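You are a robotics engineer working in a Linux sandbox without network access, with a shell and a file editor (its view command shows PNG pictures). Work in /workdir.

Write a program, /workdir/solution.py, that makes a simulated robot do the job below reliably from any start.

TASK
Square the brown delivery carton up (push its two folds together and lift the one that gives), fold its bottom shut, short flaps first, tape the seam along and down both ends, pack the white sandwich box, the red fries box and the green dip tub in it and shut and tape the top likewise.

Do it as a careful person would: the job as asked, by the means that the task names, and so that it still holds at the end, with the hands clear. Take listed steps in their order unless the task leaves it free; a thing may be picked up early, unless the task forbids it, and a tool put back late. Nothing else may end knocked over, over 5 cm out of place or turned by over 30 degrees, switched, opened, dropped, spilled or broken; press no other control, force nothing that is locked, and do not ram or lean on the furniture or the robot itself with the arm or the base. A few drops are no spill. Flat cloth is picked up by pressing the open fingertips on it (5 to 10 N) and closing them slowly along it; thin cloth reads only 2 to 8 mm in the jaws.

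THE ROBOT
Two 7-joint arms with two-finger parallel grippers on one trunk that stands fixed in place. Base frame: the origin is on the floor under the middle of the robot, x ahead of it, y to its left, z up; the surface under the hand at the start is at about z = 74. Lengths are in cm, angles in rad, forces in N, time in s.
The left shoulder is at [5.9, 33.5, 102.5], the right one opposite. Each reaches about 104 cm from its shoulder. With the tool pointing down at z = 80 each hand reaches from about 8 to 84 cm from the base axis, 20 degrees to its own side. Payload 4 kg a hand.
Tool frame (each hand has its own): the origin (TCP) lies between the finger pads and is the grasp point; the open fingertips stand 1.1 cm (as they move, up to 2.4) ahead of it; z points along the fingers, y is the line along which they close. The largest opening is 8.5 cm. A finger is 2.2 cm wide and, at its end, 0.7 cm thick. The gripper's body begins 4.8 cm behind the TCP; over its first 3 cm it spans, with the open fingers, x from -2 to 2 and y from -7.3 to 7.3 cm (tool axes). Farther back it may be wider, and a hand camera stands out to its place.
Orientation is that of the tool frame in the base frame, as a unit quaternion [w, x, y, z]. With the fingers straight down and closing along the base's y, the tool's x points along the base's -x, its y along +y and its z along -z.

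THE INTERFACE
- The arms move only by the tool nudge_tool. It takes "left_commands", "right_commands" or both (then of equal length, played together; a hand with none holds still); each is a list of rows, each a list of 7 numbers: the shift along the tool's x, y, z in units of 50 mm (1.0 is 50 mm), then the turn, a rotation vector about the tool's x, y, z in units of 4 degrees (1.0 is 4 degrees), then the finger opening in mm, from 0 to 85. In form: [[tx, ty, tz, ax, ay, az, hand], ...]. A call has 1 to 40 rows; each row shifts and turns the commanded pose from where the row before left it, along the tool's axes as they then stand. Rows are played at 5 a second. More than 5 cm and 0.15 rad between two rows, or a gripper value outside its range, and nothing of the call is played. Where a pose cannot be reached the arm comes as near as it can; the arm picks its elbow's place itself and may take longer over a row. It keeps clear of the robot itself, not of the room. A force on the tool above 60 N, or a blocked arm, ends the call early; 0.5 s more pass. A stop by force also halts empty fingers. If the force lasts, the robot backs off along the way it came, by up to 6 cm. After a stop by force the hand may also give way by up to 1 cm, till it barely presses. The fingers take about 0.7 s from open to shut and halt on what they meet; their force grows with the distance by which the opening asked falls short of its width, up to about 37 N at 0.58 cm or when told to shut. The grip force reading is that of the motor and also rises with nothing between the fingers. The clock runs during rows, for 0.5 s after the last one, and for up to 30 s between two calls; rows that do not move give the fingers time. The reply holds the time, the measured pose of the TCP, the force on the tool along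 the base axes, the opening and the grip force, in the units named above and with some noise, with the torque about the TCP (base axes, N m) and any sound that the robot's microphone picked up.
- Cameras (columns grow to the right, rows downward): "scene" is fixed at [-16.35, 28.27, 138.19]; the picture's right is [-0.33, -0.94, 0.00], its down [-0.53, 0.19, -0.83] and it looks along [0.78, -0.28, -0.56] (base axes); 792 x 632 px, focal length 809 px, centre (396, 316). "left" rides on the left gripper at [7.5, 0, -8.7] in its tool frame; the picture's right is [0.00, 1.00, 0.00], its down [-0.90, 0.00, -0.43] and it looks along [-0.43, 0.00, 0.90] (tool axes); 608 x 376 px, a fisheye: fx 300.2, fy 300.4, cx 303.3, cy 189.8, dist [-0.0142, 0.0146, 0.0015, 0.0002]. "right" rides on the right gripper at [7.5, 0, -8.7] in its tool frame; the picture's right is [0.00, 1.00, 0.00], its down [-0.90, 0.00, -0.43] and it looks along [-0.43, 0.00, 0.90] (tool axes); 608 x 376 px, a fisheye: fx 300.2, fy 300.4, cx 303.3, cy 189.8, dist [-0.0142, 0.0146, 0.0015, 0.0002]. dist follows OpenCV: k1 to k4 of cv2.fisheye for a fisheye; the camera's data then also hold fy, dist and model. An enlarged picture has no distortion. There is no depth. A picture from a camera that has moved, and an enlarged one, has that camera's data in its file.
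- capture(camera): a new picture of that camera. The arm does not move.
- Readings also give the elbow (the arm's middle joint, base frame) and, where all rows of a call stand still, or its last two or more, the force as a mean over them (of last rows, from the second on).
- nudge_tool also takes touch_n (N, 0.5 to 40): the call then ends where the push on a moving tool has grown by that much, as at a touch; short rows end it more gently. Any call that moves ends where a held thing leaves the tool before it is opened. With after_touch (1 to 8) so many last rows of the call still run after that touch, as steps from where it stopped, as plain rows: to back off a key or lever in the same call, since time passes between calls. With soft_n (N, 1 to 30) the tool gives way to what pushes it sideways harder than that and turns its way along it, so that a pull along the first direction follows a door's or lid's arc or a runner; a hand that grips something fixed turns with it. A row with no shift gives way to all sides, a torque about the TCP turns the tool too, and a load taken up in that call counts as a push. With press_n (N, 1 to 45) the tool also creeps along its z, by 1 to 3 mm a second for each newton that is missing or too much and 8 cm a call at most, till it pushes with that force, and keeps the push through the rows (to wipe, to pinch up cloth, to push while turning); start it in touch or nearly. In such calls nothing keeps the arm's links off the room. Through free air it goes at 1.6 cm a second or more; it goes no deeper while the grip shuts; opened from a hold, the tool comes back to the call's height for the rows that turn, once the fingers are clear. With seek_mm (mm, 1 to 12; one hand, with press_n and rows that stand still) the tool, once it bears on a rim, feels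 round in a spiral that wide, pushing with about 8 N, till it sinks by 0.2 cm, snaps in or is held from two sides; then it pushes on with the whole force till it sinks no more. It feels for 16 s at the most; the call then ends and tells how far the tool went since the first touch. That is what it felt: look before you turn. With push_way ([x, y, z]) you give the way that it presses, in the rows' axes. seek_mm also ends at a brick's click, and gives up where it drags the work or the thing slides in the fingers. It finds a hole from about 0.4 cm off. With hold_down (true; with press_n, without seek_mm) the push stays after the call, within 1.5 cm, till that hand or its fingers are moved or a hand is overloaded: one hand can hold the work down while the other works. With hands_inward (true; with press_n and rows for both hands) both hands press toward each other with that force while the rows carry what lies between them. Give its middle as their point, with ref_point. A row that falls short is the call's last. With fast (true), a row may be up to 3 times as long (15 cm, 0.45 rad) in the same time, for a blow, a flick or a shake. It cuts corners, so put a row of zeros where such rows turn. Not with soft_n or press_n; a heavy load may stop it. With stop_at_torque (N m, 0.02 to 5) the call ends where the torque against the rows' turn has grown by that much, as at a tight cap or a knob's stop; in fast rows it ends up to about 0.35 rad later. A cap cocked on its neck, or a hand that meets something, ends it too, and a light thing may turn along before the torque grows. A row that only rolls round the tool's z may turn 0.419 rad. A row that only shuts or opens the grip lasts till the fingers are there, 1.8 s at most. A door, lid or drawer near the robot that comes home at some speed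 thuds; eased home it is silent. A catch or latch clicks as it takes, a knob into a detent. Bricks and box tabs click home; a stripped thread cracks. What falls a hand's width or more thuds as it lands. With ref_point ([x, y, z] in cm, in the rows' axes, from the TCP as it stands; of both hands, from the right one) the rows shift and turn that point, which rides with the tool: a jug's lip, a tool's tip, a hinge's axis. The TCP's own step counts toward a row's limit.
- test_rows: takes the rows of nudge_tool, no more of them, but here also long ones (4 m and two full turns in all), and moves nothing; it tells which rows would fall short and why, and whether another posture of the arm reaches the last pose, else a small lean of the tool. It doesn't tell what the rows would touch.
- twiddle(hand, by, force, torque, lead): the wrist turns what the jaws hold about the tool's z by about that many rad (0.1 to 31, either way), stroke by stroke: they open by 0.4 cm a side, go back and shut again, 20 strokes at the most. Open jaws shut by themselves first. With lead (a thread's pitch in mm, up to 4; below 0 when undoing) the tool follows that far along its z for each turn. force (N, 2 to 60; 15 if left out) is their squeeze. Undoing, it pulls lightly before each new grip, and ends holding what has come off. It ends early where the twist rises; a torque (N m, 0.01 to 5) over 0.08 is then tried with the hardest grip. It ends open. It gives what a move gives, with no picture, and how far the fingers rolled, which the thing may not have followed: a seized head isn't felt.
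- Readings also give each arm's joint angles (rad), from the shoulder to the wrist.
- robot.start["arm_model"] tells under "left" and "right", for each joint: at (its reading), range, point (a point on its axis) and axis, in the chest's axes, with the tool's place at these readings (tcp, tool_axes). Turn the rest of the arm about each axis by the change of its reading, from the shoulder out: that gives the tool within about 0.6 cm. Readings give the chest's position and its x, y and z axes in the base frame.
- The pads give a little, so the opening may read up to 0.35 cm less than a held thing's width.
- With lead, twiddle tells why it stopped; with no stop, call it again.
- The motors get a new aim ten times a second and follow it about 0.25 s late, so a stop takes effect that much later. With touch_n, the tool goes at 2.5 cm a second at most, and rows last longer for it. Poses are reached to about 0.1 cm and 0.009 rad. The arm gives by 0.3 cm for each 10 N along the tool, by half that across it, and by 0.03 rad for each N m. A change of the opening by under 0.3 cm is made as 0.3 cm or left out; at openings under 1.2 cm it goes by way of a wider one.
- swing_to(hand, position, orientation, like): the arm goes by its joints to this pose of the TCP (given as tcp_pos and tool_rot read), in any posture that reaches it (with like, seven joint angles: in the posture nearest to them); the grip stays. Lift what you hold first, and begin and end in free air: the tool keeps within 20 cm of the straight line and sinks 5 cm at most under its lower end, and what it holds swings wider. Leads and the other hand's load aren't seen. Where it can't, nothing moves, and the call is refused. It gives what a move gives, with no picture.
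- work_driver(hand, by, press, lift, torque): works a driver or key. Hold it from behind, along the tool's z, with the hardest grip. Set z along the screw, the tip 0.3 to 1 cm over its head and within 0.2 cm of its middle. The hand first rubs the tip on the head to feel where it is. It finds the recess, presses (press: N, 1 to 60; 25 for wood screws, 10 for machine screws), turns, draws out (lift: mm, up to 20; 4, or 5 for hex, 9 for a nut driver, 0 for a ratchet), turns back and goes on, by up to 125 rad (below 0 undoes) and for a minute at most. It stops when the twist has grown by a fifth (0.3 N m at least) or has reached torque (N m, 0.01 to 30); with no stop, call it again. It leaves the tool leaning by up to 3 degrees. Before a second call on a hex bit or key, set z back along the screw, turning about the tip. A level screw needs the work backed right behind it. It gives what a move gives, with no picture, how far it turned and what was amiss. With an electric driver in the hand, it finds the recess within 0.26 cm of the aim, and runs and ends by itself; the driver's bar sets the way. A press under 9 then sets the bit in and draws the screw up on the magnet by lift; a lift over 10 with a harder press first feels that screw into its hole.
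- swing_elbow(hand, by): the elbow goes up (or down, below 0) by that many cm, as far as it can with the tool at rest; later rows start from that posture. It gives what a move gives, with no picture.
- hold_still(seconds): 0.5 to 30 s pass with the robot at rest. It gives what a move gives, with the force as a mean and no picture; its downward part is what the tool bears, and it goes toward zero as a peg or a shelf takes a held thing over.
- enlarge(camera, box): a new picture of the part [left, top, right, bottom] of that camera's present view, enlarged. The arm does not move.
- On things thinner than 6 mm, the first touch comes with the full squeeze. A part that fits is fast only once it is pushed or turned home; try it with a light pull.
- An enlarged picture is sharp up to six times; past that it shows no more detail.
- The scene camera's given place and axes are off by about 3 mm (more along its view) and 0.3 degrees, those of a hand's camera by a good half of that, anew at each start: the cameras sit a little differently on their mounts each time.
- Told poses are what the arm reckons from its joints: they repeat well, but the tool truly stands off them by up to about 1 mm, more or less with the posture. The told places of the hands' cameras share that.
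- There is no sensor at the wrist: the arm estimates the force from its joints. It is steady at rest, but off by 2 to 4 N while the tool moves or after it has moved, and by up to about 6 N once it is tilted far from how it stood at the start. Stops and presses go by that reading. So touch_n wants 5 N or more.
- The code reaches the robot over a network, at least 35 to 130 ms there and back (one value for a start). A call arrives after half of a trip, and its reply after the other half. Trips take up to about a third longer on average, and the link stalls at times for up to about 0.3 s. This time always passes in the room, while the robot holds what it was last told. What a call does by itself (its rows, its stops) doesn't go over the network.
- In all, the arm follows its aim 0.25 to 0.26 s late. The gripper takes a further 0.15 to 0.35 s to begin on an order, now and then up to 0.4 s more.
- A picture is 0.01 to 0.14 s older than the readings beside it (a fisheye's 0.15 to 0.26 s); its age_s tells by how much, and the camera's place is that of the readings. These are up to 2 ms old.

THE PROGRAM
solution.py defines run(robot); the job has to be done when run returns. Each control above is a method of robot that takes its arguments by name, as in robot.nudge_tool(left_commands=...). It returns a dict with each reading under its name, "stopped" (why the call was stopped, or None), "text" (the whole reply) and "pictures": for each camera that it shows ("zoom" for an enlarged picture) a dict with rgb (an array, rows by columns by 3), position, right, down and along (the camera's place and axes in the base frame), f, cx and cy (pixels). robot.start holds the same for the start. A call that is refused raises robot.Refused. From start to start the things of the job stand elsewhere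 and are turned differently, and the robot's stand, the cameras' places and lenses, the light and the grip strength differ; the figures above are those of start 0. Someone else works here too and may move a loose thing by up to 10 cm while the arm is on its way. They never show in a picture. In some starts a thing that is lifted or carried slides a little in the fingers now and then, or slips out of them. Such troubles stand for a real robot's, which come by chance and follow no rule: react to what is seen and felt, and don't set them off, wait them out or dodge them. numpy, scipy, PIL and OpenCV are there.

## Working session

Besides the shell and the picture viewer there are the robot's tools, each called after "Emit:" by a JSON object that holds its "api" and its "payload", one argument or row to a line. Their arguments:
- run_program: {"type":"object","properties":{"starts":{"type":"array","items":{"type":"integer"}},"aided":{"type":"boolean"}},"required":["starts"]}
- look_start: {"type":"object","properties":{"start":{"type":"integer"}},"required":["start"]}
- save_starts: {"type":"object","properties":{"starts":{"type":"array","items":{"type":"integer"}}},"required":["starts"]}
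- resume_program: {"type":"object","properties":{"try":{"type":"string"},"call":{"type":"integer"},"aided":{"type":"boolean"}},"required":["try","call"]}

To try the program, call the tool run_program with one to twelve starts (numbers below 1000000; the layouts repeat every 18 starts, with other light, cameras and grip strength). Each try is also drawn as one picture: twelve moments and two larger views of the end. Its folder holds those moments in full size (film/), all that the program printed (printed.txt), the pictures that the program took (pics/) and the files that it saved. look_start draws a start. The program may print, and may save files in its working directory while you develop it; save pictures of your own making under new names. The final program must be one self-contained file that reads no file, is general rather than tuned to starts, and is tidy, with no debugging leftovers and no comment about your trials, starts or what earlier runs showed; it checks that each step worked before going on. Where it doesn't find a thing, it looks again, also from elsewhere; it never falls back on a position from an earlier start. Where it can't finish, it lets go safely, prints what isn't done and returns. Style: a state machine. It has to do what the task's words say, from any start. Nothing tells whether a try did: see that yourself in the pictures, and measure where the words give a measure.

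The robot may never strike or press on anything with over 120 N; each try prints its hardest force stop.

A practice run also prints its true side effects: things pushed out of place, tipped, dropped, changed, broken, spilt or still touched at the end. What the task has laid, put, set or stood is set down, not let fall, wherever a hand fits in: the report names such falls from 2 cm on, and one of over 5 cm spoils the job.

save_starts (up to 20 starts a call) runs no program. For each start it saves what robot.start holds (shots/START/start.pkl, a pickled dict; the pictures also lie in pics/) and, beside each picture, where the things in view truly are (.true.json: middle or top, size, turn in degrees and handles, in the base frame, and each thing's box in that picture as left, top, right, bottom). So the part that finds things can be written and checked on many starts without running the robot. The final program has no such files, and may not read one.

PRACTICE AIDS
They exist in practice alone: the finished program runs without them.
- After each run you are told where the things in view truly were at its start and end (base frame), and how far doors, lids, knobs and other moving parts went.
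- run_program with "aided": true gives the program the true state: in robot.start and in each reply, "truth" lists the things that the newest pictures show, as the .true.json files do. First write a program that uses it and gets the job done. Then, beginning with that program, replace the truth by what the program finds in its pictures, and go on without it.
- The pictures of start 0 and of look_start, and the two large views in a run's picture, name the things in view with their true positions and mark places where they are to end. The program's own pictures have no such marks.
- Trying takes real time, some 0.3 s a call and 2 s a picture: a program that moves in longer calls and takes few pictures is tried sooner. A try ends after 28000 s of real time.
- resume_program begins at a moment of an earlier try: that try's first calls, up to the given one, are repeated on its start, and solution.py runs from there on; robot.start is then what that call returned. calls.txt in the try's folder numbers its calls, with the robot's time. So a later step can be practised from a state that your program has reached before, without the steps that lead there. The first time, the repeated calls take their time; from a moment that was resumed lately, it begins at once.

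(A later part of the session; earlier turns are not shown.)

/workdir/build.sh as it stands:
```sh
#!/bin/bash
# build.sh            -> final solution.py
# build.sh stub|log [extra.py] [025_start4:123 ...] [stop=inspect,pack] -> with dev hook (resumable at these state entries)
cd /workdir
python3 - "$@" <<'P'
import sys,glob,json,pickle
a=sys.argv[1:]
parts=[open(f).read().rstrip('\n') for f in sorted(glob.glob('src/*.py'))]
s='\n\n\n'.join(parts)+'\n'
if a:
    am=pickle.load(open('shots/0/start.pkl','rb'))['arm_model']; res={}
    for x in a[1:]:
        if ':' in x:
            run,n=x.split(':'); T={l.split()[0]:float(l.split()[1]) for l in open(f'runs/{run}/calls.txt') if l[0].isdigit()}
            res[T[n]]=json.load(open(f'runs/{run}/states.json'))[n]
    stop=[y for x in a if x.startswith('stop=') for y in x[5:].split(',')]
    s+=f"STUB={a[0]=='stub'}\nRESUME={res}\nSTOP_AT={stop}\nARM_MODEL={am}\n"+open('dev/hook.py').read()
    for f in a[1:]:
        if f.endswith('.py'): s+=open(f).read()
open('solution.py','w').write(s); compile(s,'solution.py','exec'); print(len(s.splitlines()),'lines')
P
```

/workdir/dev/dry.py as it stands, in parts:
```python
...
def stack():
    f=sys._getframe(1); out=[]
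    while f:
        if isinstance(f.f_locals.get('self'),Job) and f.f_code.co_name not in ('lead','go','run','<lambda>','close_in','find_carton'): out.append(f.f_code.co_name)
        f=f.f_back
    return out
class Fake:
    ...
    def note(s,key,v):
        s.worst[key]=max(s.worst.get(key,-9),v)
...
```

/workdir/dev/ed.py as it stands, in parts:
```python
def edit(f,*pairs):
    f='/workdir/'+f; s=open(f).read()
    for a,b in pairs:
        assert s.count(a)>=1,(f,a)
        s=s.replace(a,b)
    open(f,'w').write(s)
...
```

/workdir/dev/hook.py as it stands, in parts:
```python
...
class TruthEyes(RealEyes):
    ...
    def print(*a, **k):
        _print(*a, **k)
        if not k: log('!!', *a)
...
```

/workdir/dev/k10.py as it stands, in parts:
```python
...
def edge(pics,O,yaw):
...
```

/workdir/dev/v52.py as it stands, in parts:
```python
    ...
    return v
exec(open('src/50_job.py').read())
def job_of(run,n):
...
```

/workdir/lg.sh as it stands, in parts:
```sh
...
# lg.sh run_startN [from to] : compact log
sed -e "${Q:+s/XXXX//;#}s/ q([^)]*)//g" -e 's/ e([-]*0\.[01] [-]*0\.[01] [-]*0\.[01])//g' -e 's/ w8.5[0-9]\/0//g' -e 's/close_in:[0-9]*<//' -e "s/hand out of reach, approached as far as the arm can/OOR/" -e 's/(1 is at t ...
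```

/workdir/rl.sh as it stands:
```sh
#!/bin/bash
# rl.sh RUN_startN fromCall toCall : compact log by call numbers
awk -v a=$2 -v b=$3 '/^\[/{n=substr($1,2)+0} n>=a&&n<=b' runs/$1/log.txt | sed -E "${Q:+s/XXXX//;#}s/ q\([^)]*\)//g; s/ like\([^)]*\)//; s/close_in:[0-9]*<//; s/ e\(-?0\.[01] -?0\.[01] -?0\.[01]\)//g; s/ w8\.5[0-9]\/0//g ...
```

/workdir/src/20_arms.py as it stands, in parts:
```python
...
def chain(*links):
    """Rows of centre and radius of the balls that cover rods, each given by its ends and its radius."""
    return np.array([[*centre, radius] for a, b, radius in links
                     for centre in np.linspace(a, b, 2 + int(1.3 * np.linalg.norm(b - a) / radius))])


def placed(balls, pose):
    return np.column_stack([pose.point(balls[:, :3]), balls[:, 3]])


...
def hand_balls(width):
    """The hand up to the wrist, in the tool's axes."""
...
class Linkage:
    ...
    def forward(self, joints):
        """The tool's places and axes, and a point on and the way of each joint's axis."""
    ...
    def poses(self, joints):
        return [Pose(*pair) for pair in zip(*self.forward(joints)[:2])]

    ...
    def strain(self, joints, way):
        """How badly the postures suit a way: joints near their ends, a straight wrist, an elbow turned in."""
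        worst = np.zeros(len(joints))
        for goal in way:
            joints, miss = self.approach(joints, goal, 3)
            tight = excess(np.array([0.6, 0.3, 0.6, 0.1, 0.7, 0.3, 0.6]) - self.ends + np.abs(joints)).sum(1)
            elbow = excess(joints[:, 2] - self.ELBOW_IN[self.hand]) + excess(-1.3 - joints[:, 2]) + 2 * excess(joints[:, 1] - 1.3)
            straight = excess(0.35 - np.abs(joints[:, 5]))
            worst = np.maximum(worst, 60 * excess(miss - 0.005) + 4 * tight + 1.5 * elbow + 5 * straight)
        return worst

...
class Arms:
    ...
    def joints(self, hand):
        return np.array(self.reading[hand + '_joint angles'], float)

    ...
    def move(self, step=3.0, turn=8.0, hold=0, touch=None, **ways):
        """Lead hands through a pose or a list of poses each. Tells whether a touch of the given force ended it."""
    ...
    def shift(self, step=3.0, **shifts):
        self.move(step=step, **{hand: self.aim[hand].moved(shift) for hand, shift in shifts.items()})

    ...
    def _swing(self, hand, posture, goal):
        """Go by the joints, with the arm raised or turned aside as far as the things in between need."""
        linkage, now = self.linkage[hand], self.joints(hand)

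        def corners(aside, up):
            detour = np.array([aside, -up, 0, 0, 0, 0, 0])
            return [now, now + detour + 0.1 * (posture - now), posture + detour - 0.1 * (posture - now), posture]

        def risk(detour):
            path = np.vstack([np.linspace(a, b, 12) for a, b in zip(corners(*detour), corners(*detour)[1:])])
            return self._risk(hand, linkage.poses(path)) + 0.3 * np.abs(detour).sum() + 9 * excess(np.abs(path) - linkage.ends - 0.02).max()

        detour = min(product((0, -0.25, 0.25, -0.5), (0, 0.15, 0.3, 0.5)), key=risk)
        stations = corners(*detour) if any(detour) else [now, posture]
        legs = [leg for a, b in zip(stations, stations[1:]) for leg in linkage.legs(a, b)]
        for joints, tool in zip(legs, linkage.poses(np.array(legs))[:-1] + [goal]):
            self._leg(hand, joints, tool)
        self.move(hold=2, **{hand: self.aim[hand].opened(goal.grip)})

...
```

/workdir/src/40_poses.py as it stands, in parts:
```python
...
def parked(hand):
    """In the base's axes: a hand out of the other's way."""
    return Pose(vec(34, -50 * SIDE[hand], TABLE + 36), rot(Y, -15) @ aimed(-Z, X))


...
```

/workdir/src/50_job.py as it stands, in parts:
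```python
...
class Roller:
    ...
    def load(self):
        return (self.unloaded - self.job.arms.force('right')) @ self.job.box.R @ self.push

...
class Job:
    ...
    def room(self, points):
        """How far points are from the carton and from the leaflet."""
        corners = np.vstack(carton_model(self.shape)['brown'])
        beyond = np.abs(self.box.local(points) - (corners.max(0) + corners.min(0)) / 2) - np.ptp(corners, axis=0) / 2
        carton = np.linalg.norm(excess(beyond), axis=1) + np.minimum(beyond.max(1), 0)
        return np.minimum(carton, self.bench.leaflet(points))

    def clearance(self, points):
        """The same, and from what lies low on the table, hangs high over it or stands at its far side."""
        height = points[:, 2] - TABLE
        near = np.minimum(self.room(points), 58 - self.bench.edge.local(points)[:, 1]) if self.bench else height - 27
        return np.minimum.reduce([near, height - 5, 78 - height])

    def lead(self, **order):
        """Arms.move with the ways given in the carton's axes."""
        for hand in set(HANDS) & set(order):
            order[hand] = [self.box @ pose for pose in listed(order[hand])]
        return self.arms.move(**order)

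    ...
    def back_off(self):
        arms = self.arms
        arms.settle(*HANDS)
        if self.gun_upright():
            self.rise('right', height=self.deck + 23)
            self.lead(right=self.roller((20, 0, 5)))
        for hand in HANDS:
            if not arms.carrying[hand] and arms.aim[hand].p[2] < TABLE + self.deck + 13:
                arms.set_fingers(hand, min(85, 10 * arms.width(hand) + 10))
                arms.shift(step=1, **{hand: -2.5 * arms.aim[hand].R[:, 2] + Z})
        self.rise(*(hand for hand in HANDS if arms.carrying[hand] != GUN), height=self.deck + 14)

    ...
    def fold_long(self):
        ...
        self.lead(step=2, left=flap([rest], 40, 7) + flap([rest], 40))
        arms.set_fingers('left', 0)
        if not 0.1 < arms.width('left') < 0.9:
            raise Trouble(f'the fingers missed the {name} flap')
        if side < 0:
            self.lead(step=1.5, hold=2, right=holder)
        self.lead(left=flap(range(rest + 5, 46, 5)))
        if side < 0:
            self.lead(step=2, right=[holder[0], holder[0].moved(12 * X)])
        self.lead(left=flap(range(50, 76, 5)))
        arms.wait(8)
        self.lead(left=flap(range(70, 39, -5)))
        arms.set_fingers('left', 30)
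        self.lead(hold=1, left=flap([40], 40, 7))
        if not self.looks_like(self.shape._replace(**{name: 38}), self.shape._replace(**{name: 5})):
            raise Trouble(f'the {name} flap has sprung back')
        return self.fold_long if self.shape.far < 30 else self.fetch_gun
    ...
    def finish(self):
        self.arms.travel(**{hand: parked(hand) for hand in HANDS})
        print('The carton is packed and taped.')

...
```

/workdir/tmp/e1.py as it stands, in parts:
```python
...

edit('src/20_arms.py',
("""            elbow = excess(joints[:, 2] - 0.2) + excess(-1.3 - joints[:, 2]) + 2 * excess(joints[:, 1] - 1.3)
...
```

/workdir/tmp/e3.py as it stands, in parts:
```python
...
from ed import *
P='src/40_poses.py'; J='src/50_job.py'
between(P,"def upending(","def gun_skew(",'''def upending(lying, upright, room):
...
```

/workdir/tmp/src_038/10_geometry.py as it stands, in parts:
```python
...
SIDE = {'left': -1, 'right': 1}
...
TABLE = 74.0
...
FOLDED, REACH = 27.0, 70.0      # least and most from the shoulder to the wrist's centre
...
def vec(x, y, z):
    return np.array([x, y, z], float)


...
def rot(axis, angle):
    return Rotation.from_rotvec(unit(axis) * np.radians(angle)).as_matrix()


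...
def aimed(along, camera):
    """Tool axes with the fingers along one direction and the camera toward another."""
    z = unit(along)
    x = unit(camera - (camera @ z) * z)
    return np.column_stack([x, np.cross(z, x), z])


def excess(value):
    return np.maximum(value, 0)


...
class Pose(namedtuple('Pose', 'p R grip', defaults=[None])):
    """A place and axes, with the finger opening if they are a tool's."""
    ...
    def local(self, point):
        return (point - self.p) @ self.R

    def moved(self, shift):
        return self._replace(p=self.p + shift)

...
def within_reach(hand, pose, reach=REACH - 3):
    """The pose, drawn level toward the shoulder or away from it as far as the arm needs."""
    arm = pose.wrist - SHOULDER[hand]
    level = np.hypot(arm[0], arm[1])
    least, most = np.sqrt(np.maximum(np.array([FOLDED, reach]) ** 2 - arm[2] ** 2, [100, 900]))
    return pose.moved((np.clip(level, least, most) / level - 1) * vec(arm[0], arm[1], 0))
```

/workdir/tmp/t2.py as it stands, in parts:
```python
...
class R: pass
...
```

```bash
cd /workdir && Q=1 W=250 ./rl.sh 042_start272 83 120 | sed 's/hand out of reach.*row/OOR row/'; grep "work\|>> turn" runs/042_start272/log.txt | head -3; python3 -c "
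import json
for r in ('042_start272','041_start254'):
    d=json.load(open(f'runs/{r}/states.json')); k=[k for k in d if d[k]['state']=='fold_long'][0]; print(d[k]['job']['work']['~P'][0], d[k]['job']['work']['~P'][1][0], d[k]['job']['box']['~P'][0])"
```

```text
[83] 189s back_off:139<recover:81 |r p(9.7 4.6 33.8) e(-0.1 -0.1 0.3) F(-2 2 -2) w8.52/0 q(0.2 1.1 0.2 0.0 -0.3 1.8 0.3) ['right OOR row 1: joint 4 at its end (1 is at the shoulder); short by 1.
!! back_off: the right arm does not get there
>> fold_long at call 83
[84] 191s close_in:146<find_carton:205 swing_to |l p(-34.8 16.2 25.0) e(-20.6 19.7 0.0) F(-1 0 3) w1.68/6 q(-1.1 1.1 -1.0 1.9 1.6 -0.5 -1.0) like(0.0 -0.0 0.0 -0.0 0.0 -0.0 -0.0) => lbf=85 fbf=25 lw=89 ltf=2 Ktf=8 rbf=83 d(-20.1 21.5) -3 t92
[85] 193s close_in:146<find_carton:205 swing_to |l p(-34.0 12.6 24.7) e(0.8 -3.6 -0.3) F(-1 3 -0) q(-1.0 0.9 -0.9 2.1 1.3 -0.6 -0.6) like(-0.1 0.2 -0.2 -0.2 0.3 0.2 -0.5) STOP stopped (left hand): the held thing left the tool; the commanded pose is n
!! fold_long: the left arm does not get there
[86] 195s back_off:138<recover:81 |l p(-34.0 12.7 24.7) e(-0.0 0.0 -0.0) F(-1 3 -1) w1.00/0 q(-1.0 0.9 -0.9 2.1 1.3 -0.6 -0.6)
[87] 196s back_off:139<recover:81 |l p(-36.3 11.9 26.3) e(-2.3 -0.7 1.6) F(0 3 -1) w1.00/0 q(-1.1 0.9 -0.9 2.1 1.4 -0.6 -0.7)
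[88] 197s rise:127<back_off:140 |l p(-36.4 12.0 33.0) e(-0.1 0.1 6.7) F(-1 2 -0) w1.00/0 q(-1.1 0.8 -1.0 2.1 1.6 -0.6 -1.0)
>> fold_long at call 88
[89] 202s close_in:146<find_carton:205 swing_to |l p(-18.8 -8.7 25.3) e(17.5 -20.6 -7.6) F(-1 2 -1) w1.00/0 q(-0.4 0.7 -0.7 2.3 0.9 -0.8 0.1) like(-0.0 0.0 -0.0 0.0 -0.0 0.0 0.0)
[90] 203s close_in:146<find_carton:205 |l p(-18.8 -8.7 25.3) e(-0.0 -0.0 0.0) F(-1 1 -1) w4.00/0 q(-0.4 0.7 -0.7 2.3 0.9 -0.8 0.1)
[91] 206s close_in:146<find_carton:205 swing_to |r p(-0.4 2.6 32.0) e(-10.1 -2.0 -1.8) F(-1 1 -1) w8.52/0 q(0.3 0.8 -0.3 0.6 0.2 1.5 0.0) like(0.0 -0.0 0.0 0.0 -0.0 -0.0 0.0)
[92] 207s close_in:146<find_carton:205 |r p(-0.3 2.6 32.0) e(0.0 0.0 -0.0) F(-1 1 -1) w8.52/0 q(0.3 0.8 -0.3 0.6 0.2 1.5 0.0)
   see carton  (75.6 14.1) -71 err(-0.3 0.5) -4.1 (0.97 0.73 115122.00) 3.9s
[96] 214s close_in:146<find_carton:205 |l p(-18.7 -8.6 25.2) e(-21.5 19.1 -0.1) F(-1 1 -0) w4.00/0 q(-0.8 0.9 -0.5 1.6 2.1 -1.2 -0.9) |r p(6.0 -15.9 31.9) e(-13.4 -2.1 -0.0) F(-2 1 -1) w8.52/0 q(0.5 0.8 -0.2 0.7 0.2 1.5 -0.3) => lbf=85 fbf=22 lw=89 r
   see carton  (76.1 13.3) -67 err(0.5 0.6) -0.5 (0.93 0.77 93108.40) 2.3s
[100] 223s close_in:146<carry:341 |r p(19.6 -0.7 18.9) e(15.5 15.6 -13.0) F(-1 2 -2) q(-0.0 1.1 -0.4 0.9 -0.6 0.7 -0.9) => lbf=85 fbf=22 lw=89 rbf=82 d(-0.5 -0.6) 0 t90
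[101] 225s close_in:146<carry:341 swing_to |l p(-2.7 -16.5 55.0) e(17.4 -9.0 29.8) F(-2 2 -2) w4.00/0 q(-0.5 0.4 -0.6 1.6 1.7 -1.2 -0.7) like(0.0 -0.0 0.0 0.0 -0.0 -0.0 0.0)
[102] 231s close_in:146<carry:341 swing_to |l p(-10.9 -0.3 78.6) e(-8.2 16.2 23.6) F(39 -31 12) w3.60/0 q(-0.5 0.5 -1.0 1.6 -0.0 -1.0 -0.0) like(0.1 -0.1 0.0 0.0 -0.0 -0.0 0.1)
!! fold_long: the left arm does not get there
[103] 234s back_off:138<recover:81 |r p(19.5 -0.7 19.0) e(-0.2 0.2 -0.1) F(-1 2 -3) w1.00/0 q(-0.0 1.1 -0.4 0.9 -0.6 0.7 -0.9)
[104] 235s back_off:139<recover:81 |r p(20.7 -2.3 21.5) e(1.0 -1.4 2.4) F(-2 2 -4) w1.00/0 q(-0.1 1.0 -0.4 1.0 -0.6 0.7 -0.9)
[105] 236s rise:127<back_off:140 |r p(20.7 -2.3 32.8) e(-0.2 0.1 11.2) F(-1 1 -4) w1.00/0 q(-0.0 0.9 -0.3 0.8 -0.5 1.0 -1.1)
>> fold_long at call 105
[106] 238s close_in:146<find_carton:205 |l p(-11.4 -1.5 76.9) e(-0.4 -1.2 -1.7) F(1 -3 -2) w3.96/0 q(-0.5 0.4 -0.9 1.6 0.1 -1.0 -0.1) |r p(19.4 -2.9 32.7) e(-1.5 -0.5 -0.2) F(-2 1 -3) w2.40/0 q(-0.0 0.9 -0.3 0.8 -0.5 1.0 -1.1) STOP stopped in row 3 (
!! fold_long: an arm was stopped: stopped in row 3 (left hand): the arm was blocked (hand on something outside); the commanded pose is now the measured one
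[107] 239s rise:127<back_off:140 |r p(19.8 -3.0 32.9) e(0.4 -0.1 0.2) F(-2 2 -2) w8.48/0 q(-0.0 0.9 -0.3 0.7 -0.5 1.0 -1.1)
>> fold_long at call 107
[108] 245s close_in:146<find_carton:205 |l p(-18.7 -7.1 24.9) e(-7.3 -5.6 -51.9) F(-1 2 -2) w4.00/0 q(-0.8 0.9 -0.5 1.6 2.1 -1.1 -0.8) |r p(4.7 -16.2 32.0) e(-14.7 -13.3 -0.9) F(-0 2 -0) w8.48/0 q(0.5 0.8 -0.2 0.6 0.2 1.5 -0.2)
   see carton  (75.9 13.4) -68 err(0.4 0.5) -0.6 (0.92 0.78 94193.00) 2.6s
[112] 254s close_in:146<carry:341 |r p(19.6 -0.7 18.9) e(14.8 15.4 -13.0) F(-2 2 -2) q(-0.0 1.1 -0.4 0.9 -0.6 0.7 -0.9) => lbf=85 fbf=22 lw=89 rbf=82 d(-0.4 -0.5) 1 t90
[113] 256s close_in:146<carry:341 swing_to |l p(-1.7 -15.9 54.3) e(16.8 -8.8 29.4) F(-0 1 -1) w4.00/0 q(-0.5 0.4 -0.6 1.6 1.7 -1.1 -0.6) like(0.0 -0.0 0.0 -0.0 -0.0 -0.0 -0.0)
[114] 262s close_in:146<carry:341 swing_to |l p(-9.5 -0.4 76.1) e(-7.8 15.4 21.8) F(1 -5 -3) w3.96/0 q(-0.5 0.4 -0.9 1.6 -0.0 -1.0 -0.0) like(0.1 -0.1 0.1 0.0 -0.0 -0.0 0.0) STOP stopped (left hand): the arm was blocked (hand on something outside); t
!! fold_long: the left arm does not get there
[115] 263s back_off:138<recover:81 |r p(19.7 -0.7 19.1) e(0.1 0.0 0.0) F(-2 1 -4) w1.00/0 q(-0.0 1.1 -0.4 0.9 -0.6 0.7 -0.9)
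[116] 265s back_off:139<recover:81 |r p(20.8 -2.4 21.7) e(1.3 -1.7 2.6) F(-1 1 -3) w1.00/0 q(-0.1 1.0 -0.4 1.0 -0.6 0.7 -0.9)
[117] 266s rise:127<back_off:140 |r p(20.8 -2.4 32.9) e(0.1 -0.1 11.2) F(-2 2 -3) w1.00/0 q(-0.0 0.9 -0.3 0.8 -0.6 1.0 -1.1)
!! Not done: taping its bottom, packing it, taping its top
>> turn at call 27
[66.0, -10.0, 74.0] [0.4694715627858909, 0.8829475928589269, 0.0] [66.99697802439266, -10.064496657882927, 74.0]
[66.0, -10.0, 74.0] [0.4694715627858909, 0.8829475928589269, 0.0] [66.45955045474601, -9.416545737715273, 74.0]
```

```bash
cd /workdir && cp -r src tmp/src_042 && grep -B9 -A12 "do not get down" runs/042_start273/log.txt | sed -E 's/ q\([^)]*\)//g' | cut -c1-230; echo; grep -B12 -A12 "missed the dip" runs/042_start275/log.txt | sed -E 's/ q\([^)]*\)//g' | cut -c1-200;  cat dev/dry.py | cut -c1-260
```

```text
>> put_in at call 271
[272] 593s stand_by:199<pick:662 |l p(-72.8 5.1 37.3) e(-40.2 -19.6 -24.0) F(0 1 1) w6.05/0
[273] 600s close_in:146<pick:663 |r p(-39.6 0.9 12.6) e(-60.1 4.2 -12.1) F(1 -2 -1) w7.80/0
   see food sandwich box (46.3 18.7) 50 err(-0.1 0.1) 0.1 (0.95 0.99 16848.40) 0.9s
   see food fries box (39.3 25.1) 44 err(-0.1 0.0) -0.9 (1.00 1.00 18695.00) 0.3s
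   see food dip tub (32.8 31.0) 154 err(-0.1 0.0) 0.0 (0.99 1.00 7988.80) 0.3s
[277] 606s pick:667<put_in:596 |r p(-39.5 0.8 9.7) e(0.1 -0.1 -3.0) F(1 -2 -1) w7.80/0
   MOVED sandwich box (46.4 18.7 77.3) -> (46.6 21.7 77.3) yaw -129.0 tilt 0
[278] 608s lower:440<pick:668 |r p(-39.4 0.9 7.0) e(0.1 0.1 -2.7) F(2 -2 2) w7.80/1 STOP stopped in row 9 (right hand): the force on the tool changed by as much as was asked; the commanded pose now lies on the row's line, as far a
!! put_in: the fingers do not get down beside the sandwich box
[279] 610s back_off:138<recover:81 |r p(-39.5 0.8 6.9) e(-0.1 -0.0 -0.1) F(2 -1 -0) w8.48/0
[280] 611s back_off:139<recover:81 |r p(-39.3 0.4 10.4) e(0.1 -0.5 3.4) F(2 -3 -1) w8.48/0
[281] 613s rise:127<back_off:140 |r p(-39.3 0.4 24.5) e(-0.1 -0.1 14.1) F(-0 -1 -0) w8.48/0
>> locate_food at call 281
   see carton  (65.9 -16.0) -59 err(0.0 -0.1) 1.9 (0.98 0.95 54016.40) 1.1s
   see food sandwich box (46.5 21.7) 51 err(-0.0 0.1) 0.2 (0.93 1.00 10355.60) 0.3s
   inside sandwich box (-42.3 1.3 3.3) -68 0
   inside fries box (-48.8 -3.4 3.2) -74 0
   inside dip tub (-57.3 -6.3 3.1) -71 0
>> pack at call 284
>> pass_on at call 284
[285] 621s stand_by:201<pick:662 |r p(17.9 -5.1 22.6) e(57.6 -5.8 -2.0) F(0 -1 -3) w8.48/0 => lw=90 d(-0.0 0.1) -2 t90

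[261] 559s close_in:146<pick:663 swing_to |r p(-44.7 -15.5 12.3) e(2.4 -5.9 -9.7) F(-1 2 1) w6.19/0 like(0.0 -0.0 0.1 -0.0 0.0 0.0 -0.0)
[262] 560s close_in:146<pick:663 |r p(-44.7 -15.5 12.3) e(0.0 0.0 0.0) F(-1 2 1) w7.79/0
   see food dip tub (30.7 14.6) -108 err(0.1 0.0) 0.0 (0.98 1.00 5926.00) 0.8s
[266] 565s pick:667<put_in:596 |r p(-44.6 -15.6 9.2) e(0.2 -0.1 -3.1) F(-1 2 0) w7.79/0
   MOVED dip tub (30.7 14.7 77.1) -> (37.8 9.7 77.1) yaw -103.0 tilt 0
[267] 568s lower:440<pick:668 |r p(-44.6 -15.6 4.2) e(-0.0 0.0 -4.9) F(-1 2 0) w7.79/0
[268] 569s pick:669<put_in:596 |r p(-44.6 -15.6 4.2) e(0.0 -0.0 0.0) F(-1 2 0) w4.68/0
[269] 571s pick:669<put_in:596 |r p(-44.6 -15.6 4.2) e(0.0 -0.0 0.0) F(-1 2 0) w4.19/0
[270] 573s pick:669<put_in:596 |r p(-44.6 -15.6 4.2) e(0.0 -0.0 0.0) F(-1 2 0) w3.67/0
[271] 574s pick:669<put_in:596 |r p(-44.6 -15.6 4.2) e(0.0 -0.0 0.0) F(-1 2 0) w3.20/0
[272] 576s pick:669<put_in:596 |r p(-44.6 -15.6 4.2) e(-0.0 -0.0 0.0) F(-1 2 0) w2.68/0
[273] 578s pick:670<put_in:596 |r p(-44.6 -15.6 4.2) e(-0.0 -0.0 0.0) F(-1 1 1) w7.79/0
!! put_in: the fingers missed the dip tub
[274] 580s back_off:138<recover:81 |r p(-44.6 -15.6 4.2) e(0.0 0.0 0.0) F(-1 1 1) w8.48/0
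[275] 581s back_off:139<recover:81 |r p(-43.8 -16.8 7.3) e(0.9 -1.2 3.1) F(1 2 0) w8.48/0
[276] 584s rise:127<back_off:140 |r p(-43.8 -16.7 24.6) e(0.0 0.1 17.3) F(-1 0 -1) w8.48/0
>> locate_food at call 276
   see carton  (63.5 -19.9) -64 err(0.5 -0.2) 0.7 (0.88 0.92 36151.60) 1.1s
   see food dip tub (37.8 9.5) 57 err(-0.2 -0.0) 0.0 (0.90 1.00 3091.80) 0.3s
   inside sandwich box (-7.5 -0.4 2.9) 85 0
   inside fries box (-0.3 -1.3 2.4) 89 0
   inside dip tub (-37.3 -11.0 3.1) -38 0
>> pack at call 279
>> put_in at call 279
[280] 589s stand_by:199<pick:662 |l p(-75.9 3.6 36.0) e(-0.0 0.0 -0.0) F(1 -0 -1) w5.99/0 => lw=90 d(-0.5 0.2) -1 t90
# kinematic dry run of the whole job on the known layouts
import traceback
GUNS={0:(92,-28,33),1:(70,-66,18),2:(100,-32,48),3:(96,-36,40),4:(94,-37,45),5:(96,-38,30),6:(92,-31,46),7:(71,-64,-17),8:(91,-35,53),9:(67,-66,12),10:(95,-37,45),11:(95,-34,22),12:(66,-58,-1),13:(95,-37,39),14:(71,-63,-1),15:(77,-58,-1),16:(95,-37,41),17:(99,
E=json.load(open('dev/edges.json')); V=os.environ.get('V')
def stack():
    f=sys._getframe(1); out=[]
    while f:
        if isinstance(f.f_locals.get('self'),Job) and f.f_code.co_name not in ('lead','go','run','<lambda>','close_in','find_carton'): out.append(f.f_code.co_name)
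        f=f.f_back
    return out
class Fake:
    class Refused(Exception): pass
    def __init__(s,st):
        s.link={h:Linkage(st,h) for h in HANDS}; s.q={h:np.array(st[h+'_joint angles'],float) for h in HANDS}
        s.cmd={h:s.link[h].poses(s.q[h][None])[0] for h in HANDS}; s.grip=dict.fromkeys(HANDS,85); s.t=0; s.notes=[]; s.swings=0; s.ts=0; s.job=None
        s.start={**st,**s.reply()}; s.worst={}
    def reply(s,text=''):
        r={'text':text+'\nheard: rip snap','stopped':None,'time_s':s.t}; st=stack()
        for h in HANDS:
            p,R,P,_=s.link[h].forward(s.q[h][None]); x,y,z,w=Rotation.from_matrix(R[0]).as_quat(); wd=s.grip[h]/10
            if 'fold_long' in st and h=='left': wd=max(wd,.45)
            if ('pick' in st or s.job and s.job.arms.carrying[h]) and wd<7: wd+=.4
            if h=='right' and s.job and ('take_handle' in st or 'fetch_gun' in st or s.job.arms.carrying[h]==GUN): wd=max(wd,2.2)
            r.update({h+'_tcp_pos':p[0],h+'_tool_rot':[w,x,y,z],h+'_joint angles':s.q[h],h+'_elbow':P[0,3],h+'_width':wd,h+'_finger_force':20,h+'_ft_force':[0,0,0]})
        return r
    def note(s,key,v):
        s.worst[key]=max(s.worst.get(key,-9),v)
    def nudge_tool(s,touch_n=None,**c):
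        n=len(next(iter(c.values()))); s.t+=.6; where='<'.join(stack()[:2])
        for k in range(n):
            s.t+=.2; text=''
            for key,rows in c.items():
                h=key[:-9]; row=np.array(rows[k]); assert np.linalg.norm(row[:3])<=1 and np.radians(4)*np.linalg.norm(row[3:6])<=.15 and 0<=row[6]<=85,row
                s.cmd[h]=s.cmd[h]@Pose(5*row[:3],Rotation.from_rotvec(np.radians(4)*row[3:6]).as_matrix()); s.grip[h]=row[6]
                q,m=s.link[h].approach(s.q[h][None],s.cmd[h],5); s.q[h]=q[0]; d,a=s.link[h].poses(q)[0].gap(s.cmd[h])
                if not 'travel' in [f.name for f in traceback.extract_stack()]:
                    s.note((where,h[0],'lim'),(np.abs(q[0])-s.link[h].ends+.25).max()); s.note((where,h[0],'sing'),.2-abs(q[0][5]))
                if d>.4 or a>2:
                    text+=f'{h} hand out of reach, approached: row {k+1} (\n'; s.cmd[h]=s.link[h].poses(q)[0]; s.notes.append(f'short {where} {h[0]} {d:.1f} {a:.0f} q{q[0].round(1)}')
            if os.environ.get('Q') and re.search(os.environ['Q'],where) and 'right_commands' in c and k%3==0: print('     ',where,k,s.q['right'].round(1),s.job.box.local(s.cmd['right'].p).round(0))
            if text: break
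        return s.reply(text)
    def swing_to(s,hand,position,orientation,like):
        w,x,y,z=orientation; g=Pose(np.array(position),Rotation.from_quat([x,y,z,w]).as_matrix())
        q,m=s.link[hand].approach(np.array([like]),g,20); dt=1+2.8*np.abs(q[0]-s.q[hand]).max(); s.t+=dt; s.ts+=dt; s.swings+=1
        s.q[hand]=q[0]; s.cmd[hand]=s.link[hand].poses(q)[0]
        if V: print('     swing',hand,q[0].round(1),f'{dt:.0f}s')
        return s.reply()
    def hold_still(s,seconds): s.t+=seconds; return s.reply()
class Eyes:
    def __init__(s,robot,arms): s.r=robot
    def survey(s):
        l=L[str(START)]; f={n:Pose.on_table(*l[TN[n]]['centre'][:2],l[TN[n]]['yaw'],BOARD*(n!=CARTON)) for n in (CARTON,*SIZE)}
        f[GUN]=Pose.on_table(*GUNS[START],3); return f
    def table_edge(s,flat):
        a,d=E[str(START)]; R=rot(Z,a); return Pose(R[:,1]*d+TABLE*Z,R)
    def carton(s,g,shape): return g.moved(3*g.R[:,0]) if 'make_room' in stack() and s.r.job.box.local(s.r.job.arms.aim['left'].p)[0]>-10 and g.gap(s.r.job.bench.flat)[0]<1 else g
    def likeliest(s,box,shapes): return shapes[0],box
    def gun(s,g): return g
    def food(s,n,g): return g
    def __getattr__(s,n): return lambda *a:True
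Arms.spread=lambda s,b:1
_di=Job.draw_in
def draw_in(s):
    print(' draw',s.bench.flat.local(s.box.p)[0].round(),overreach(s.box),end=''); return _di(s)
Job.draw_in=draw_in
_up=upending
def upending(l,u,room):
    w=_up(l,u,room)
    if stack()[0]=='tape':
        b=placed(thing_balls(GUN), gun_grip().inverse()); j=room.__self__
        print(' up',j.box.local(w[4].p).round(0),'%.1f'%min((room(placed(b,p)[:,:3])-b[:,3]).min() for p in w),end='')
    return w
Roller.load=lambda s:9
Arms.lag=lambda s,h:(lambda j:j.box.R[:,0]*.37*max(0,13.6-(j.box.inverse()@s.aim[h]@s.held[h].inverse()).point(ROLLER)[0])+.35*Z)(s.robot.job)
_travel=Arms.travel; _arc=Arms._arc; _risk=Arms._risk; RISKS=[]
def risk(s,h,p):
    r=_risk(s,h,p); RISKS.append(r); return r
Arms._risk=risk
_swing=Arms._swing; _move=Arms.move
def swing(s,h,q,g):
    if s.carrying[h]: s.robot.notes.append(f'LADEN SWING {stack()[:2]} {h} {s.carrying[h]} {s.joints(h).round(1)} -> {q.round(1)}')
    RISKS.clear(); _swing(s,h,q,g); s.robot.note(('<'.join(stack()[:2]),h[0],'swingrisk'),min(RISKS)-1.5)
Arms._swing=swing
def travel(s,**w):
    where='<'.join(stack()[:2]); start=dict(s.aim); n=s.robot.swings
    rk={h:_risk(s,h,_arc(s,h,listed(w[h])[0])) for h in w}
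    _travel(s,**w)
    for h in w:
        way=listed(w[h]); st=s.linkage[h].strain(s.joints(h)[None],s._dense(h,way[0],way))[0]
        s.robot.note((where,h[0],'strain'),st-1.5)
        if s.robot.swings==n: s.robot.note((where,h[0],'risk'),rk[h]-1.5)
        if V: print(f'  {where} {h[0]} q{s.joints(h).round(1)} strain {st:.1f} risk {rk[h]:.1f}')
Arms.travel=travel
for START in map(int,sys.argv[1:] or range(18)):
    t0=time.time(); r=Fake(pickle.load(open(f'shots/{START}/start.pkl','rb'))); j=r.job=Job(r); print('==',START,end=' '); j.run(j.survey)
    print(f'  {r.t:.0f}s swings {r.swings} {r.ts:.0f}s cpu {time.time()-t0:.0f}', '; '.join(f'{a} {h} {k} {v:.1f}' for (a,h,k),v in r.worst.items() if v>.05))
    for n in r.notes[:5]: print('    ',n)
```

```bash
cd /workdir && python3 - <<'E'
import sys; sys.path.insert(0,'dev')
from ed import *
edit('src/50_job.py',
('''        height = points[:, 2] - TABLE
        near = np.minimum(self.room(points), 58 - self.bench.edge.local(points)[:, 1]) if self.bench else height - 27
        return np.minimum.reduce([near, height - 5, 78 - height])
''','''        height = points[:, 2] - TABLE
        if not self.bench:
            return np.minimum(height - 27, 64 - height)
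        depth = self.bench.edge.local(points)[:, 1]
        return np.minimum.reduce([self.room(points), height - 5, 78 - height, np.maximum(42 - depth, 62 - height), 58 - depth])
'''),
("                arms.shift(step=1, **{hand: -2.5 * arms.aim[hand].R[:, 2] + Z})",
 "                arms.move(step=1, **{hand: within_reach(hand, arms.aim[hand].moved(Z - 5 * arms.aim[hand].R[:, 2]), REACH)})"),
("            self.lead(step=2, right=[holder[0], holder[0].moved(12 * X)])",
 "            arms.move(step=2, right=[within_reach('right', self.box @ holder[0].moved(x * X), REACH) for x in (0, 12)])"))
edit('src/20_arms.py',
('''        """Go by the joints, with the arm raised or turned aside as far as the things in between need."""''',
 '''        """Go by the joints, with the arm turned aside, raised or folded as far as the things in between need."""'''),
('''        def corners(aside, up):
            detour = np.array([aside, -up, 0, 0, 0, 0, 0])''','''        def corners(aside, up, fold):
            detour = np.array([aside, -up, 0, fold, 0, 0, 0])'''),
("product((0, -0.25, 0.25, -0.5), (0, 0.15, 0.3, 0.5))","product((0, -0.25, 0.25, -0.5), (0, 0.15, 0.3, 0.5), (0, 0.3, 0.6))"),
('''            elbow = excess(joints[:, 2] - self.ELBOW_IN[self.hand]) + excess(-1.3 - joints[:, 2]) + 2 * excess(joints[:, 1] - 1.3)
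''','''            elbow = excess(joints[:, 2] - self.ELBOW_IN[self.hand]) + excess(-1.3 - joints[:, 2]) + 2 * excess(np.abs(joints[:, 1] - 0.6) - 0.7)
'''))
s=open('dev/dry.py').read()
s=s.replace("""    def nudge_tool(s,touch_n=None,**c):""","""    def cab(s,h,qs,where):
        if not s.job or not s.job.bench: return
        P=s.link[h].forward(qs)[2]
        for t,pts in zip(s.link[h].poses(qs),P):
            B=np.vstack([placed(hand_balls(8.0),t),chain((pts[3],t.wrist,6.0))]); e=s.job.bench.edge.local(B[:,:3])
            s.note((where,h[0],'CAB'),(B[:,3]+2-np.maximum(45-e[:,1],66-e[:,2])).max())
    def nudge_tool(s,touch_n=None,**c):""")
s=s.replace("""                if not 'travel' in""","""                if k%3==0: s.cab(h,q,where)
                if not 'travel' in""")
s=s.replace("""        s.q[hand]=q[0]; s.cmd[hand]""","""        s.cab(hand,np.linspace(s.q[hand],q[0],8),'<'.join(stack()[:2]))
        s.q[hand]=q[0]; s.cmd[hand]""")
open('dev/dry.py','w').write(s)
E
(./dry.sh 0 1 2 3 4 5 6 7 8 > tmp/d1.txt 2>&1 &) ; ./dry.sh 9 10 11 12 13 14 15 16 17 > tmp/d2.txt 2>&1; sleep 15; cat tmp/d1.txt tmp/d2.txt | sed 's/The carton is packed and taped.//' | grep -v "^==" | cut -c1-330
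```

```text
  728s swings 40 119s cpu 25 carry<turn l CAB 0.2; watch<fold_short l CAB 0.2; fold_long l CAB 0.3; fold_long l lim 0.1; set_down<return_gun r risk 54.8
  849s swings 47 163s cpu 33 watch<check_square l swingrisk 1.6; set_down<return_gun r risk 54.8
  782s swings 43 141s cpu 29 square l CAB 1.5; square l lim 0.1; carry<turn l lim 0.1; fold_long l lim 0.1; set_down<return_gun r risk 54.8
  784s swings 42 135s cpu 28 make_room l CAB 3.0; make_room l swingrisk 1.6; make_room l risk 1.4; square l risk 4.5; carry<turn l CAB 0.2; fold_long l CAB 0.1; fold_long l lim 0.1; set_down<return_gun r risk 54.8
  775s swings 42 143s cpu 28 fold_short l CAB 2.5; fold_short l swingrisk 0.3; watch<fold_short l CAB 0.6; fold_long l CAB 1.3; fold_long l lim 0.1; fetch_gun l CAB 1.3; set_down<return_gun r risk 54.8; stand_by<pick l CAB 2.5; stand_by<pick l swingrisk 0.5; stand_by<pick l risk 30.4; finish l CAB 2.5; finish l swingrisk 0.4
  755s swings 36 128s cpu 28 fold_short l CAB 2.3; fold_short l swingrisk 0.1; watch<fold_short l CAB 0.6; fold_long l CAB 1.3; fold_long l lim 0.1; fetch_gun l CAB 1.3; set_down<return_gun r risk 54.8; stand_by<pick l CAB 2.3; stand_by<pick l swingrisk 0.3; stand_by<pick l risk 28.2; finish l CAB 2.3; finish l swingrisk 0.2
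  795s swings 43 140s cpu 30 carry<turn l CAB 0.2; fold_long l CAB 0.1; fold_long l lim 0.1; set_down<return_gun r risk 54.8
  837s swings 47 163s cpu 28 square l strain 0.2; square l sing 0.1; watch<check_square l swingrisk 1.7; tape r sing 0.2; return_gun r sing 0.1; set_down<return_gun r risk 54.8
  763s swings 40 134s cpu 25 square l CAB 0.2; fold_short l CAB 2.0; watch<fold_short l CAB 0.5; fold_long l CAB 1.0; fold_long l lim 0.1; fetch_gun l CAB 1.1; set_down<return_gun r risk 54.8; stand_by<pick l CAB 2.0; stand_by<pick l swingrisk 0.1; stand_by<pick l risk 25.6; finish l CAB 2.0
  814s swings 44 154s cpu 31 watch<check_square l swingrisk 1.2; set_down<return_gun r risk 54.8
  750s swings 39 135s cpu 26 watch<check_square l CAB 0.8; carry<turn l CAB 1.5; fold_short l CAB 2.4; fold_short l swingrisk 0.2; watch<fold_short l CAB 0.6; fold_long l CAB 1.3; fold_long l lim 0.1; fetch_gun l CAB 1.3; set_down<return_gun r risk 54.8; stand_by<pick l CAB 2.4; stand_by<pick l swingrisk 0.4; stand_by<pick l ris
  727s swings 37 119s cpu 26 carry<turn l CAB 0.1; fold_long l CAB 0.1; fold_long l lim 0.1; set_down<return_gun r risk 54.8
  797s swings 47 163s cpu 31 square l strain 1.1; square l sing 0.2; watch<check_square l swingrisk 1.8; fold_long l lim 0.1; fetch_gun r strain 0.2; tape r sing 0.2; return_gun r sing 0.2; set_down<return_gun r risk 54.8
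  794s swings 50 167s cpu 29 fold_short l CAB 2.0; watch<fold_short l CAB 0.4; fold_long l CAB 1.0; fetch_gun l CAB 1.0; set_down<return_gun r risk 54.8; stand_by<pick l CAB 2.0; stand_by<pick l swingrisk 0.1; stand_by<pick l risk 25.0; finish l CAB 2.0
  827s swings 44 156s cpu 30 square l lim 0.2; watch<check_square l swingrisk 1.3; fetch_gun r strain 0.3; set_down<return_gun r risk 54.8
  808s swings 40 135s cpu 28 watch<check_square l swingrisk 1.5; fetch_gun r strain 0.2; lower<take_handle r sing 0.1; tape r sing 0.2; return_gun r sing 0.2; set_down<return_gun r risk 54.8
  781s swings 37 133s cpu 28 fold_short l CAB 2.2; fold_short l swingrisk 0.1; watch<fold_short l CAB 0.7; fold_long l CAB 1.0; fetch_gun l CAB 1.1; set_down<return_gun r risk 54.8; stand_by<pick l CAB 2.2; stand_by<pick l swingrisk 0.3; stand_by<pick l risk 27.7; finish l CAB 2.2; finish l swingrisk 0.2
  759s swings 39 127s cpu 25 set_down<return_gun r risk 54.8
```

```bash
cd /workdir && python3 - <<'E'
import sys; sys.path.insert(0,'dev')
from ed import *
edit('src/50_job.py',("np.maximum(42 - depth, 62 - height)","np.maximum(44 - depth, 64 - height)"))
edit('src/40_poses.py',("Pose(vec(34, -50 * SIDE[hand], TABLE + 36), rot(Y, -15) @ aimed(-Z, X))","Pose(vec(32, -50 * SIDE[hand], TABLE + 31), rot(Y, -28) @ aimed(-Z, X))"))
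s=open('dev/dry.py').read().replace("45-e[:,1],66-e[:,2]","47-e[:,1],67-e[:,2]"); open('dev/dry.py','w').write(s)
E
(./dry.sh 0 1 2 3 4 5 6 7 8 > tmp/d1.txt 2>&1 &) ; ./dry.sh 9 10 11 12 13 14 15 16 17 > tmp/d2.txt 2>&1; sleep 15; cat tmp/d1.txt tmp/d2.txt | sed 's/The carton is packed and taped.//; s/set_down<return_gun r risk 54.8//' | grep -v "^==" | cut -c1-330; V=1 ./dry.sh 3 | head -12
```

```text
  725s swings 38 115s cpu 25 fold_long l lim 0.1; 
  857s swings 47 171s cpu 28 watch<check_square l swingrisk 1.6; 
  778s swings 39 137s cpu 28 square l lim 0.1; carry<turn l lim 0.1; fold_long l lim 0.1; 
  781s swings 40 132s cpu 27 make_room l CAB 2.0; make_room l risk 1.4; square l risk 4.5; fold_long l lim 0.1; 
  770s swings 41 138s cpu 23 fold_long l lim 0.1; ; stand_by<pick l CAB 0.7
  750s swings 35 123s cpu 26 fold_long l lim 0.1; ; stand_by<pick l CAB 0.7
  795s swings 42 140s cpu 30 fold_long l lim 0.1; 
  851s swings 51 186s cpu 30 square l strain 0.2; square l sing 0.1; watch<check_square l swingrisk 1.7; tape r sing 0.2; return_gun r sing 0.1; 
  756s swings 37 127s cpu 26 fold_long l lim 0.1; ; stand_by<pick l CAB 0.6
  818s swings 45 157s cpu 29 watch<check_square l swingrisk 1.2; 
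  745s swings 38 130s cpu 20 fold_long l lim 0.1; fetch_gun l CAB 0.1; ; stand_by<pick l CAB 0.7
  727s swings 36 121s cpu 24 fold_long l lim 0.1; 
  794s swings 44 159s cpu 28 square l strain 1.1; square l sing 0.2; watch<check_square l swingrisk 1.8; fold_long l lim 0.1; fetch_gun r strain 0.2; tape r sing 0.2; return_gun r sing 0.2; 
  790s swings 49 162s cpu 23 ; stand_by<pick l CAB 0.7
  831s swings 44 160s cpu 23 square l lim 0.2; watch<check_square l swingrisk 1.3; fetch_gun r strain 0.3; 
  808s swings 41 135s cpu 27 watch<check_square l swingrisk 1.5; fetch_gun r strain 0.2; lower<take_handle r sing 0.1; tape r sing 0.2; return_gun r sing 0.2; 
  776s swings 36 128s cpu 27 ; stand_by<pick l CAB 0.8
  756s swings 37 125s cpu 26 
== 3      swing left [ 0.5  0.2  0.7  2.1 -0.5  1.1 -2.4] 3s
     swing left [ 0.1  0.5 -0.9  2.4 -1.6 -1.   0.3] 9s
     swing left [ 0.1  0.9 -1.1  1.8 -1.7 -1.2  0.7] 3s
  make_room l q[ 0.1  0.9 -1.1  1.8 -1.7 -1.2  0.7] strain 0.0 risk 0.3
  make_room l q[ 0.1  0.9 -1.1  1.7 -1.7 -1.2  0.7] strain 0.0 risk 2.9
  square l q[ 0.1  0.9 -1.1  1.8 -1.7 -1.2  0.7] strain 0.5 risk 6.0
  square r q[-0.2  1.1 -0.1  0.9 -0.8  0.9  1.4] strain 0.0 risk 0.0
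  watch<check_square l q[-0.1  0.7 -0.7  2.3 -0.  -0.9  0.5] strain 0.0 risk 0.1
  watch<check_square r q[-0.   0.8  0.2  0.9 -0.7  1.6 -0.4] strain 0.0 risk 0.0
 draw 18.0 8  draw_in l q[-0.3  0.7 -0.8  2.4  0.2 -0.9  0.5] strain 0.1 risk 0.0
  draw_in r q[-0.2  1.2 -0.1  0.6 -0.8  1.2  1.3] strain 0.0 risk 0.0
  watch<check_square l q[-0.3  0.7 -0.8  2.4  0.2 -0.9  0.5] strain 0.1 risk 0.0
```

```bash
cd /workdir && ./build.sh log
```

```text
2253 lines
```

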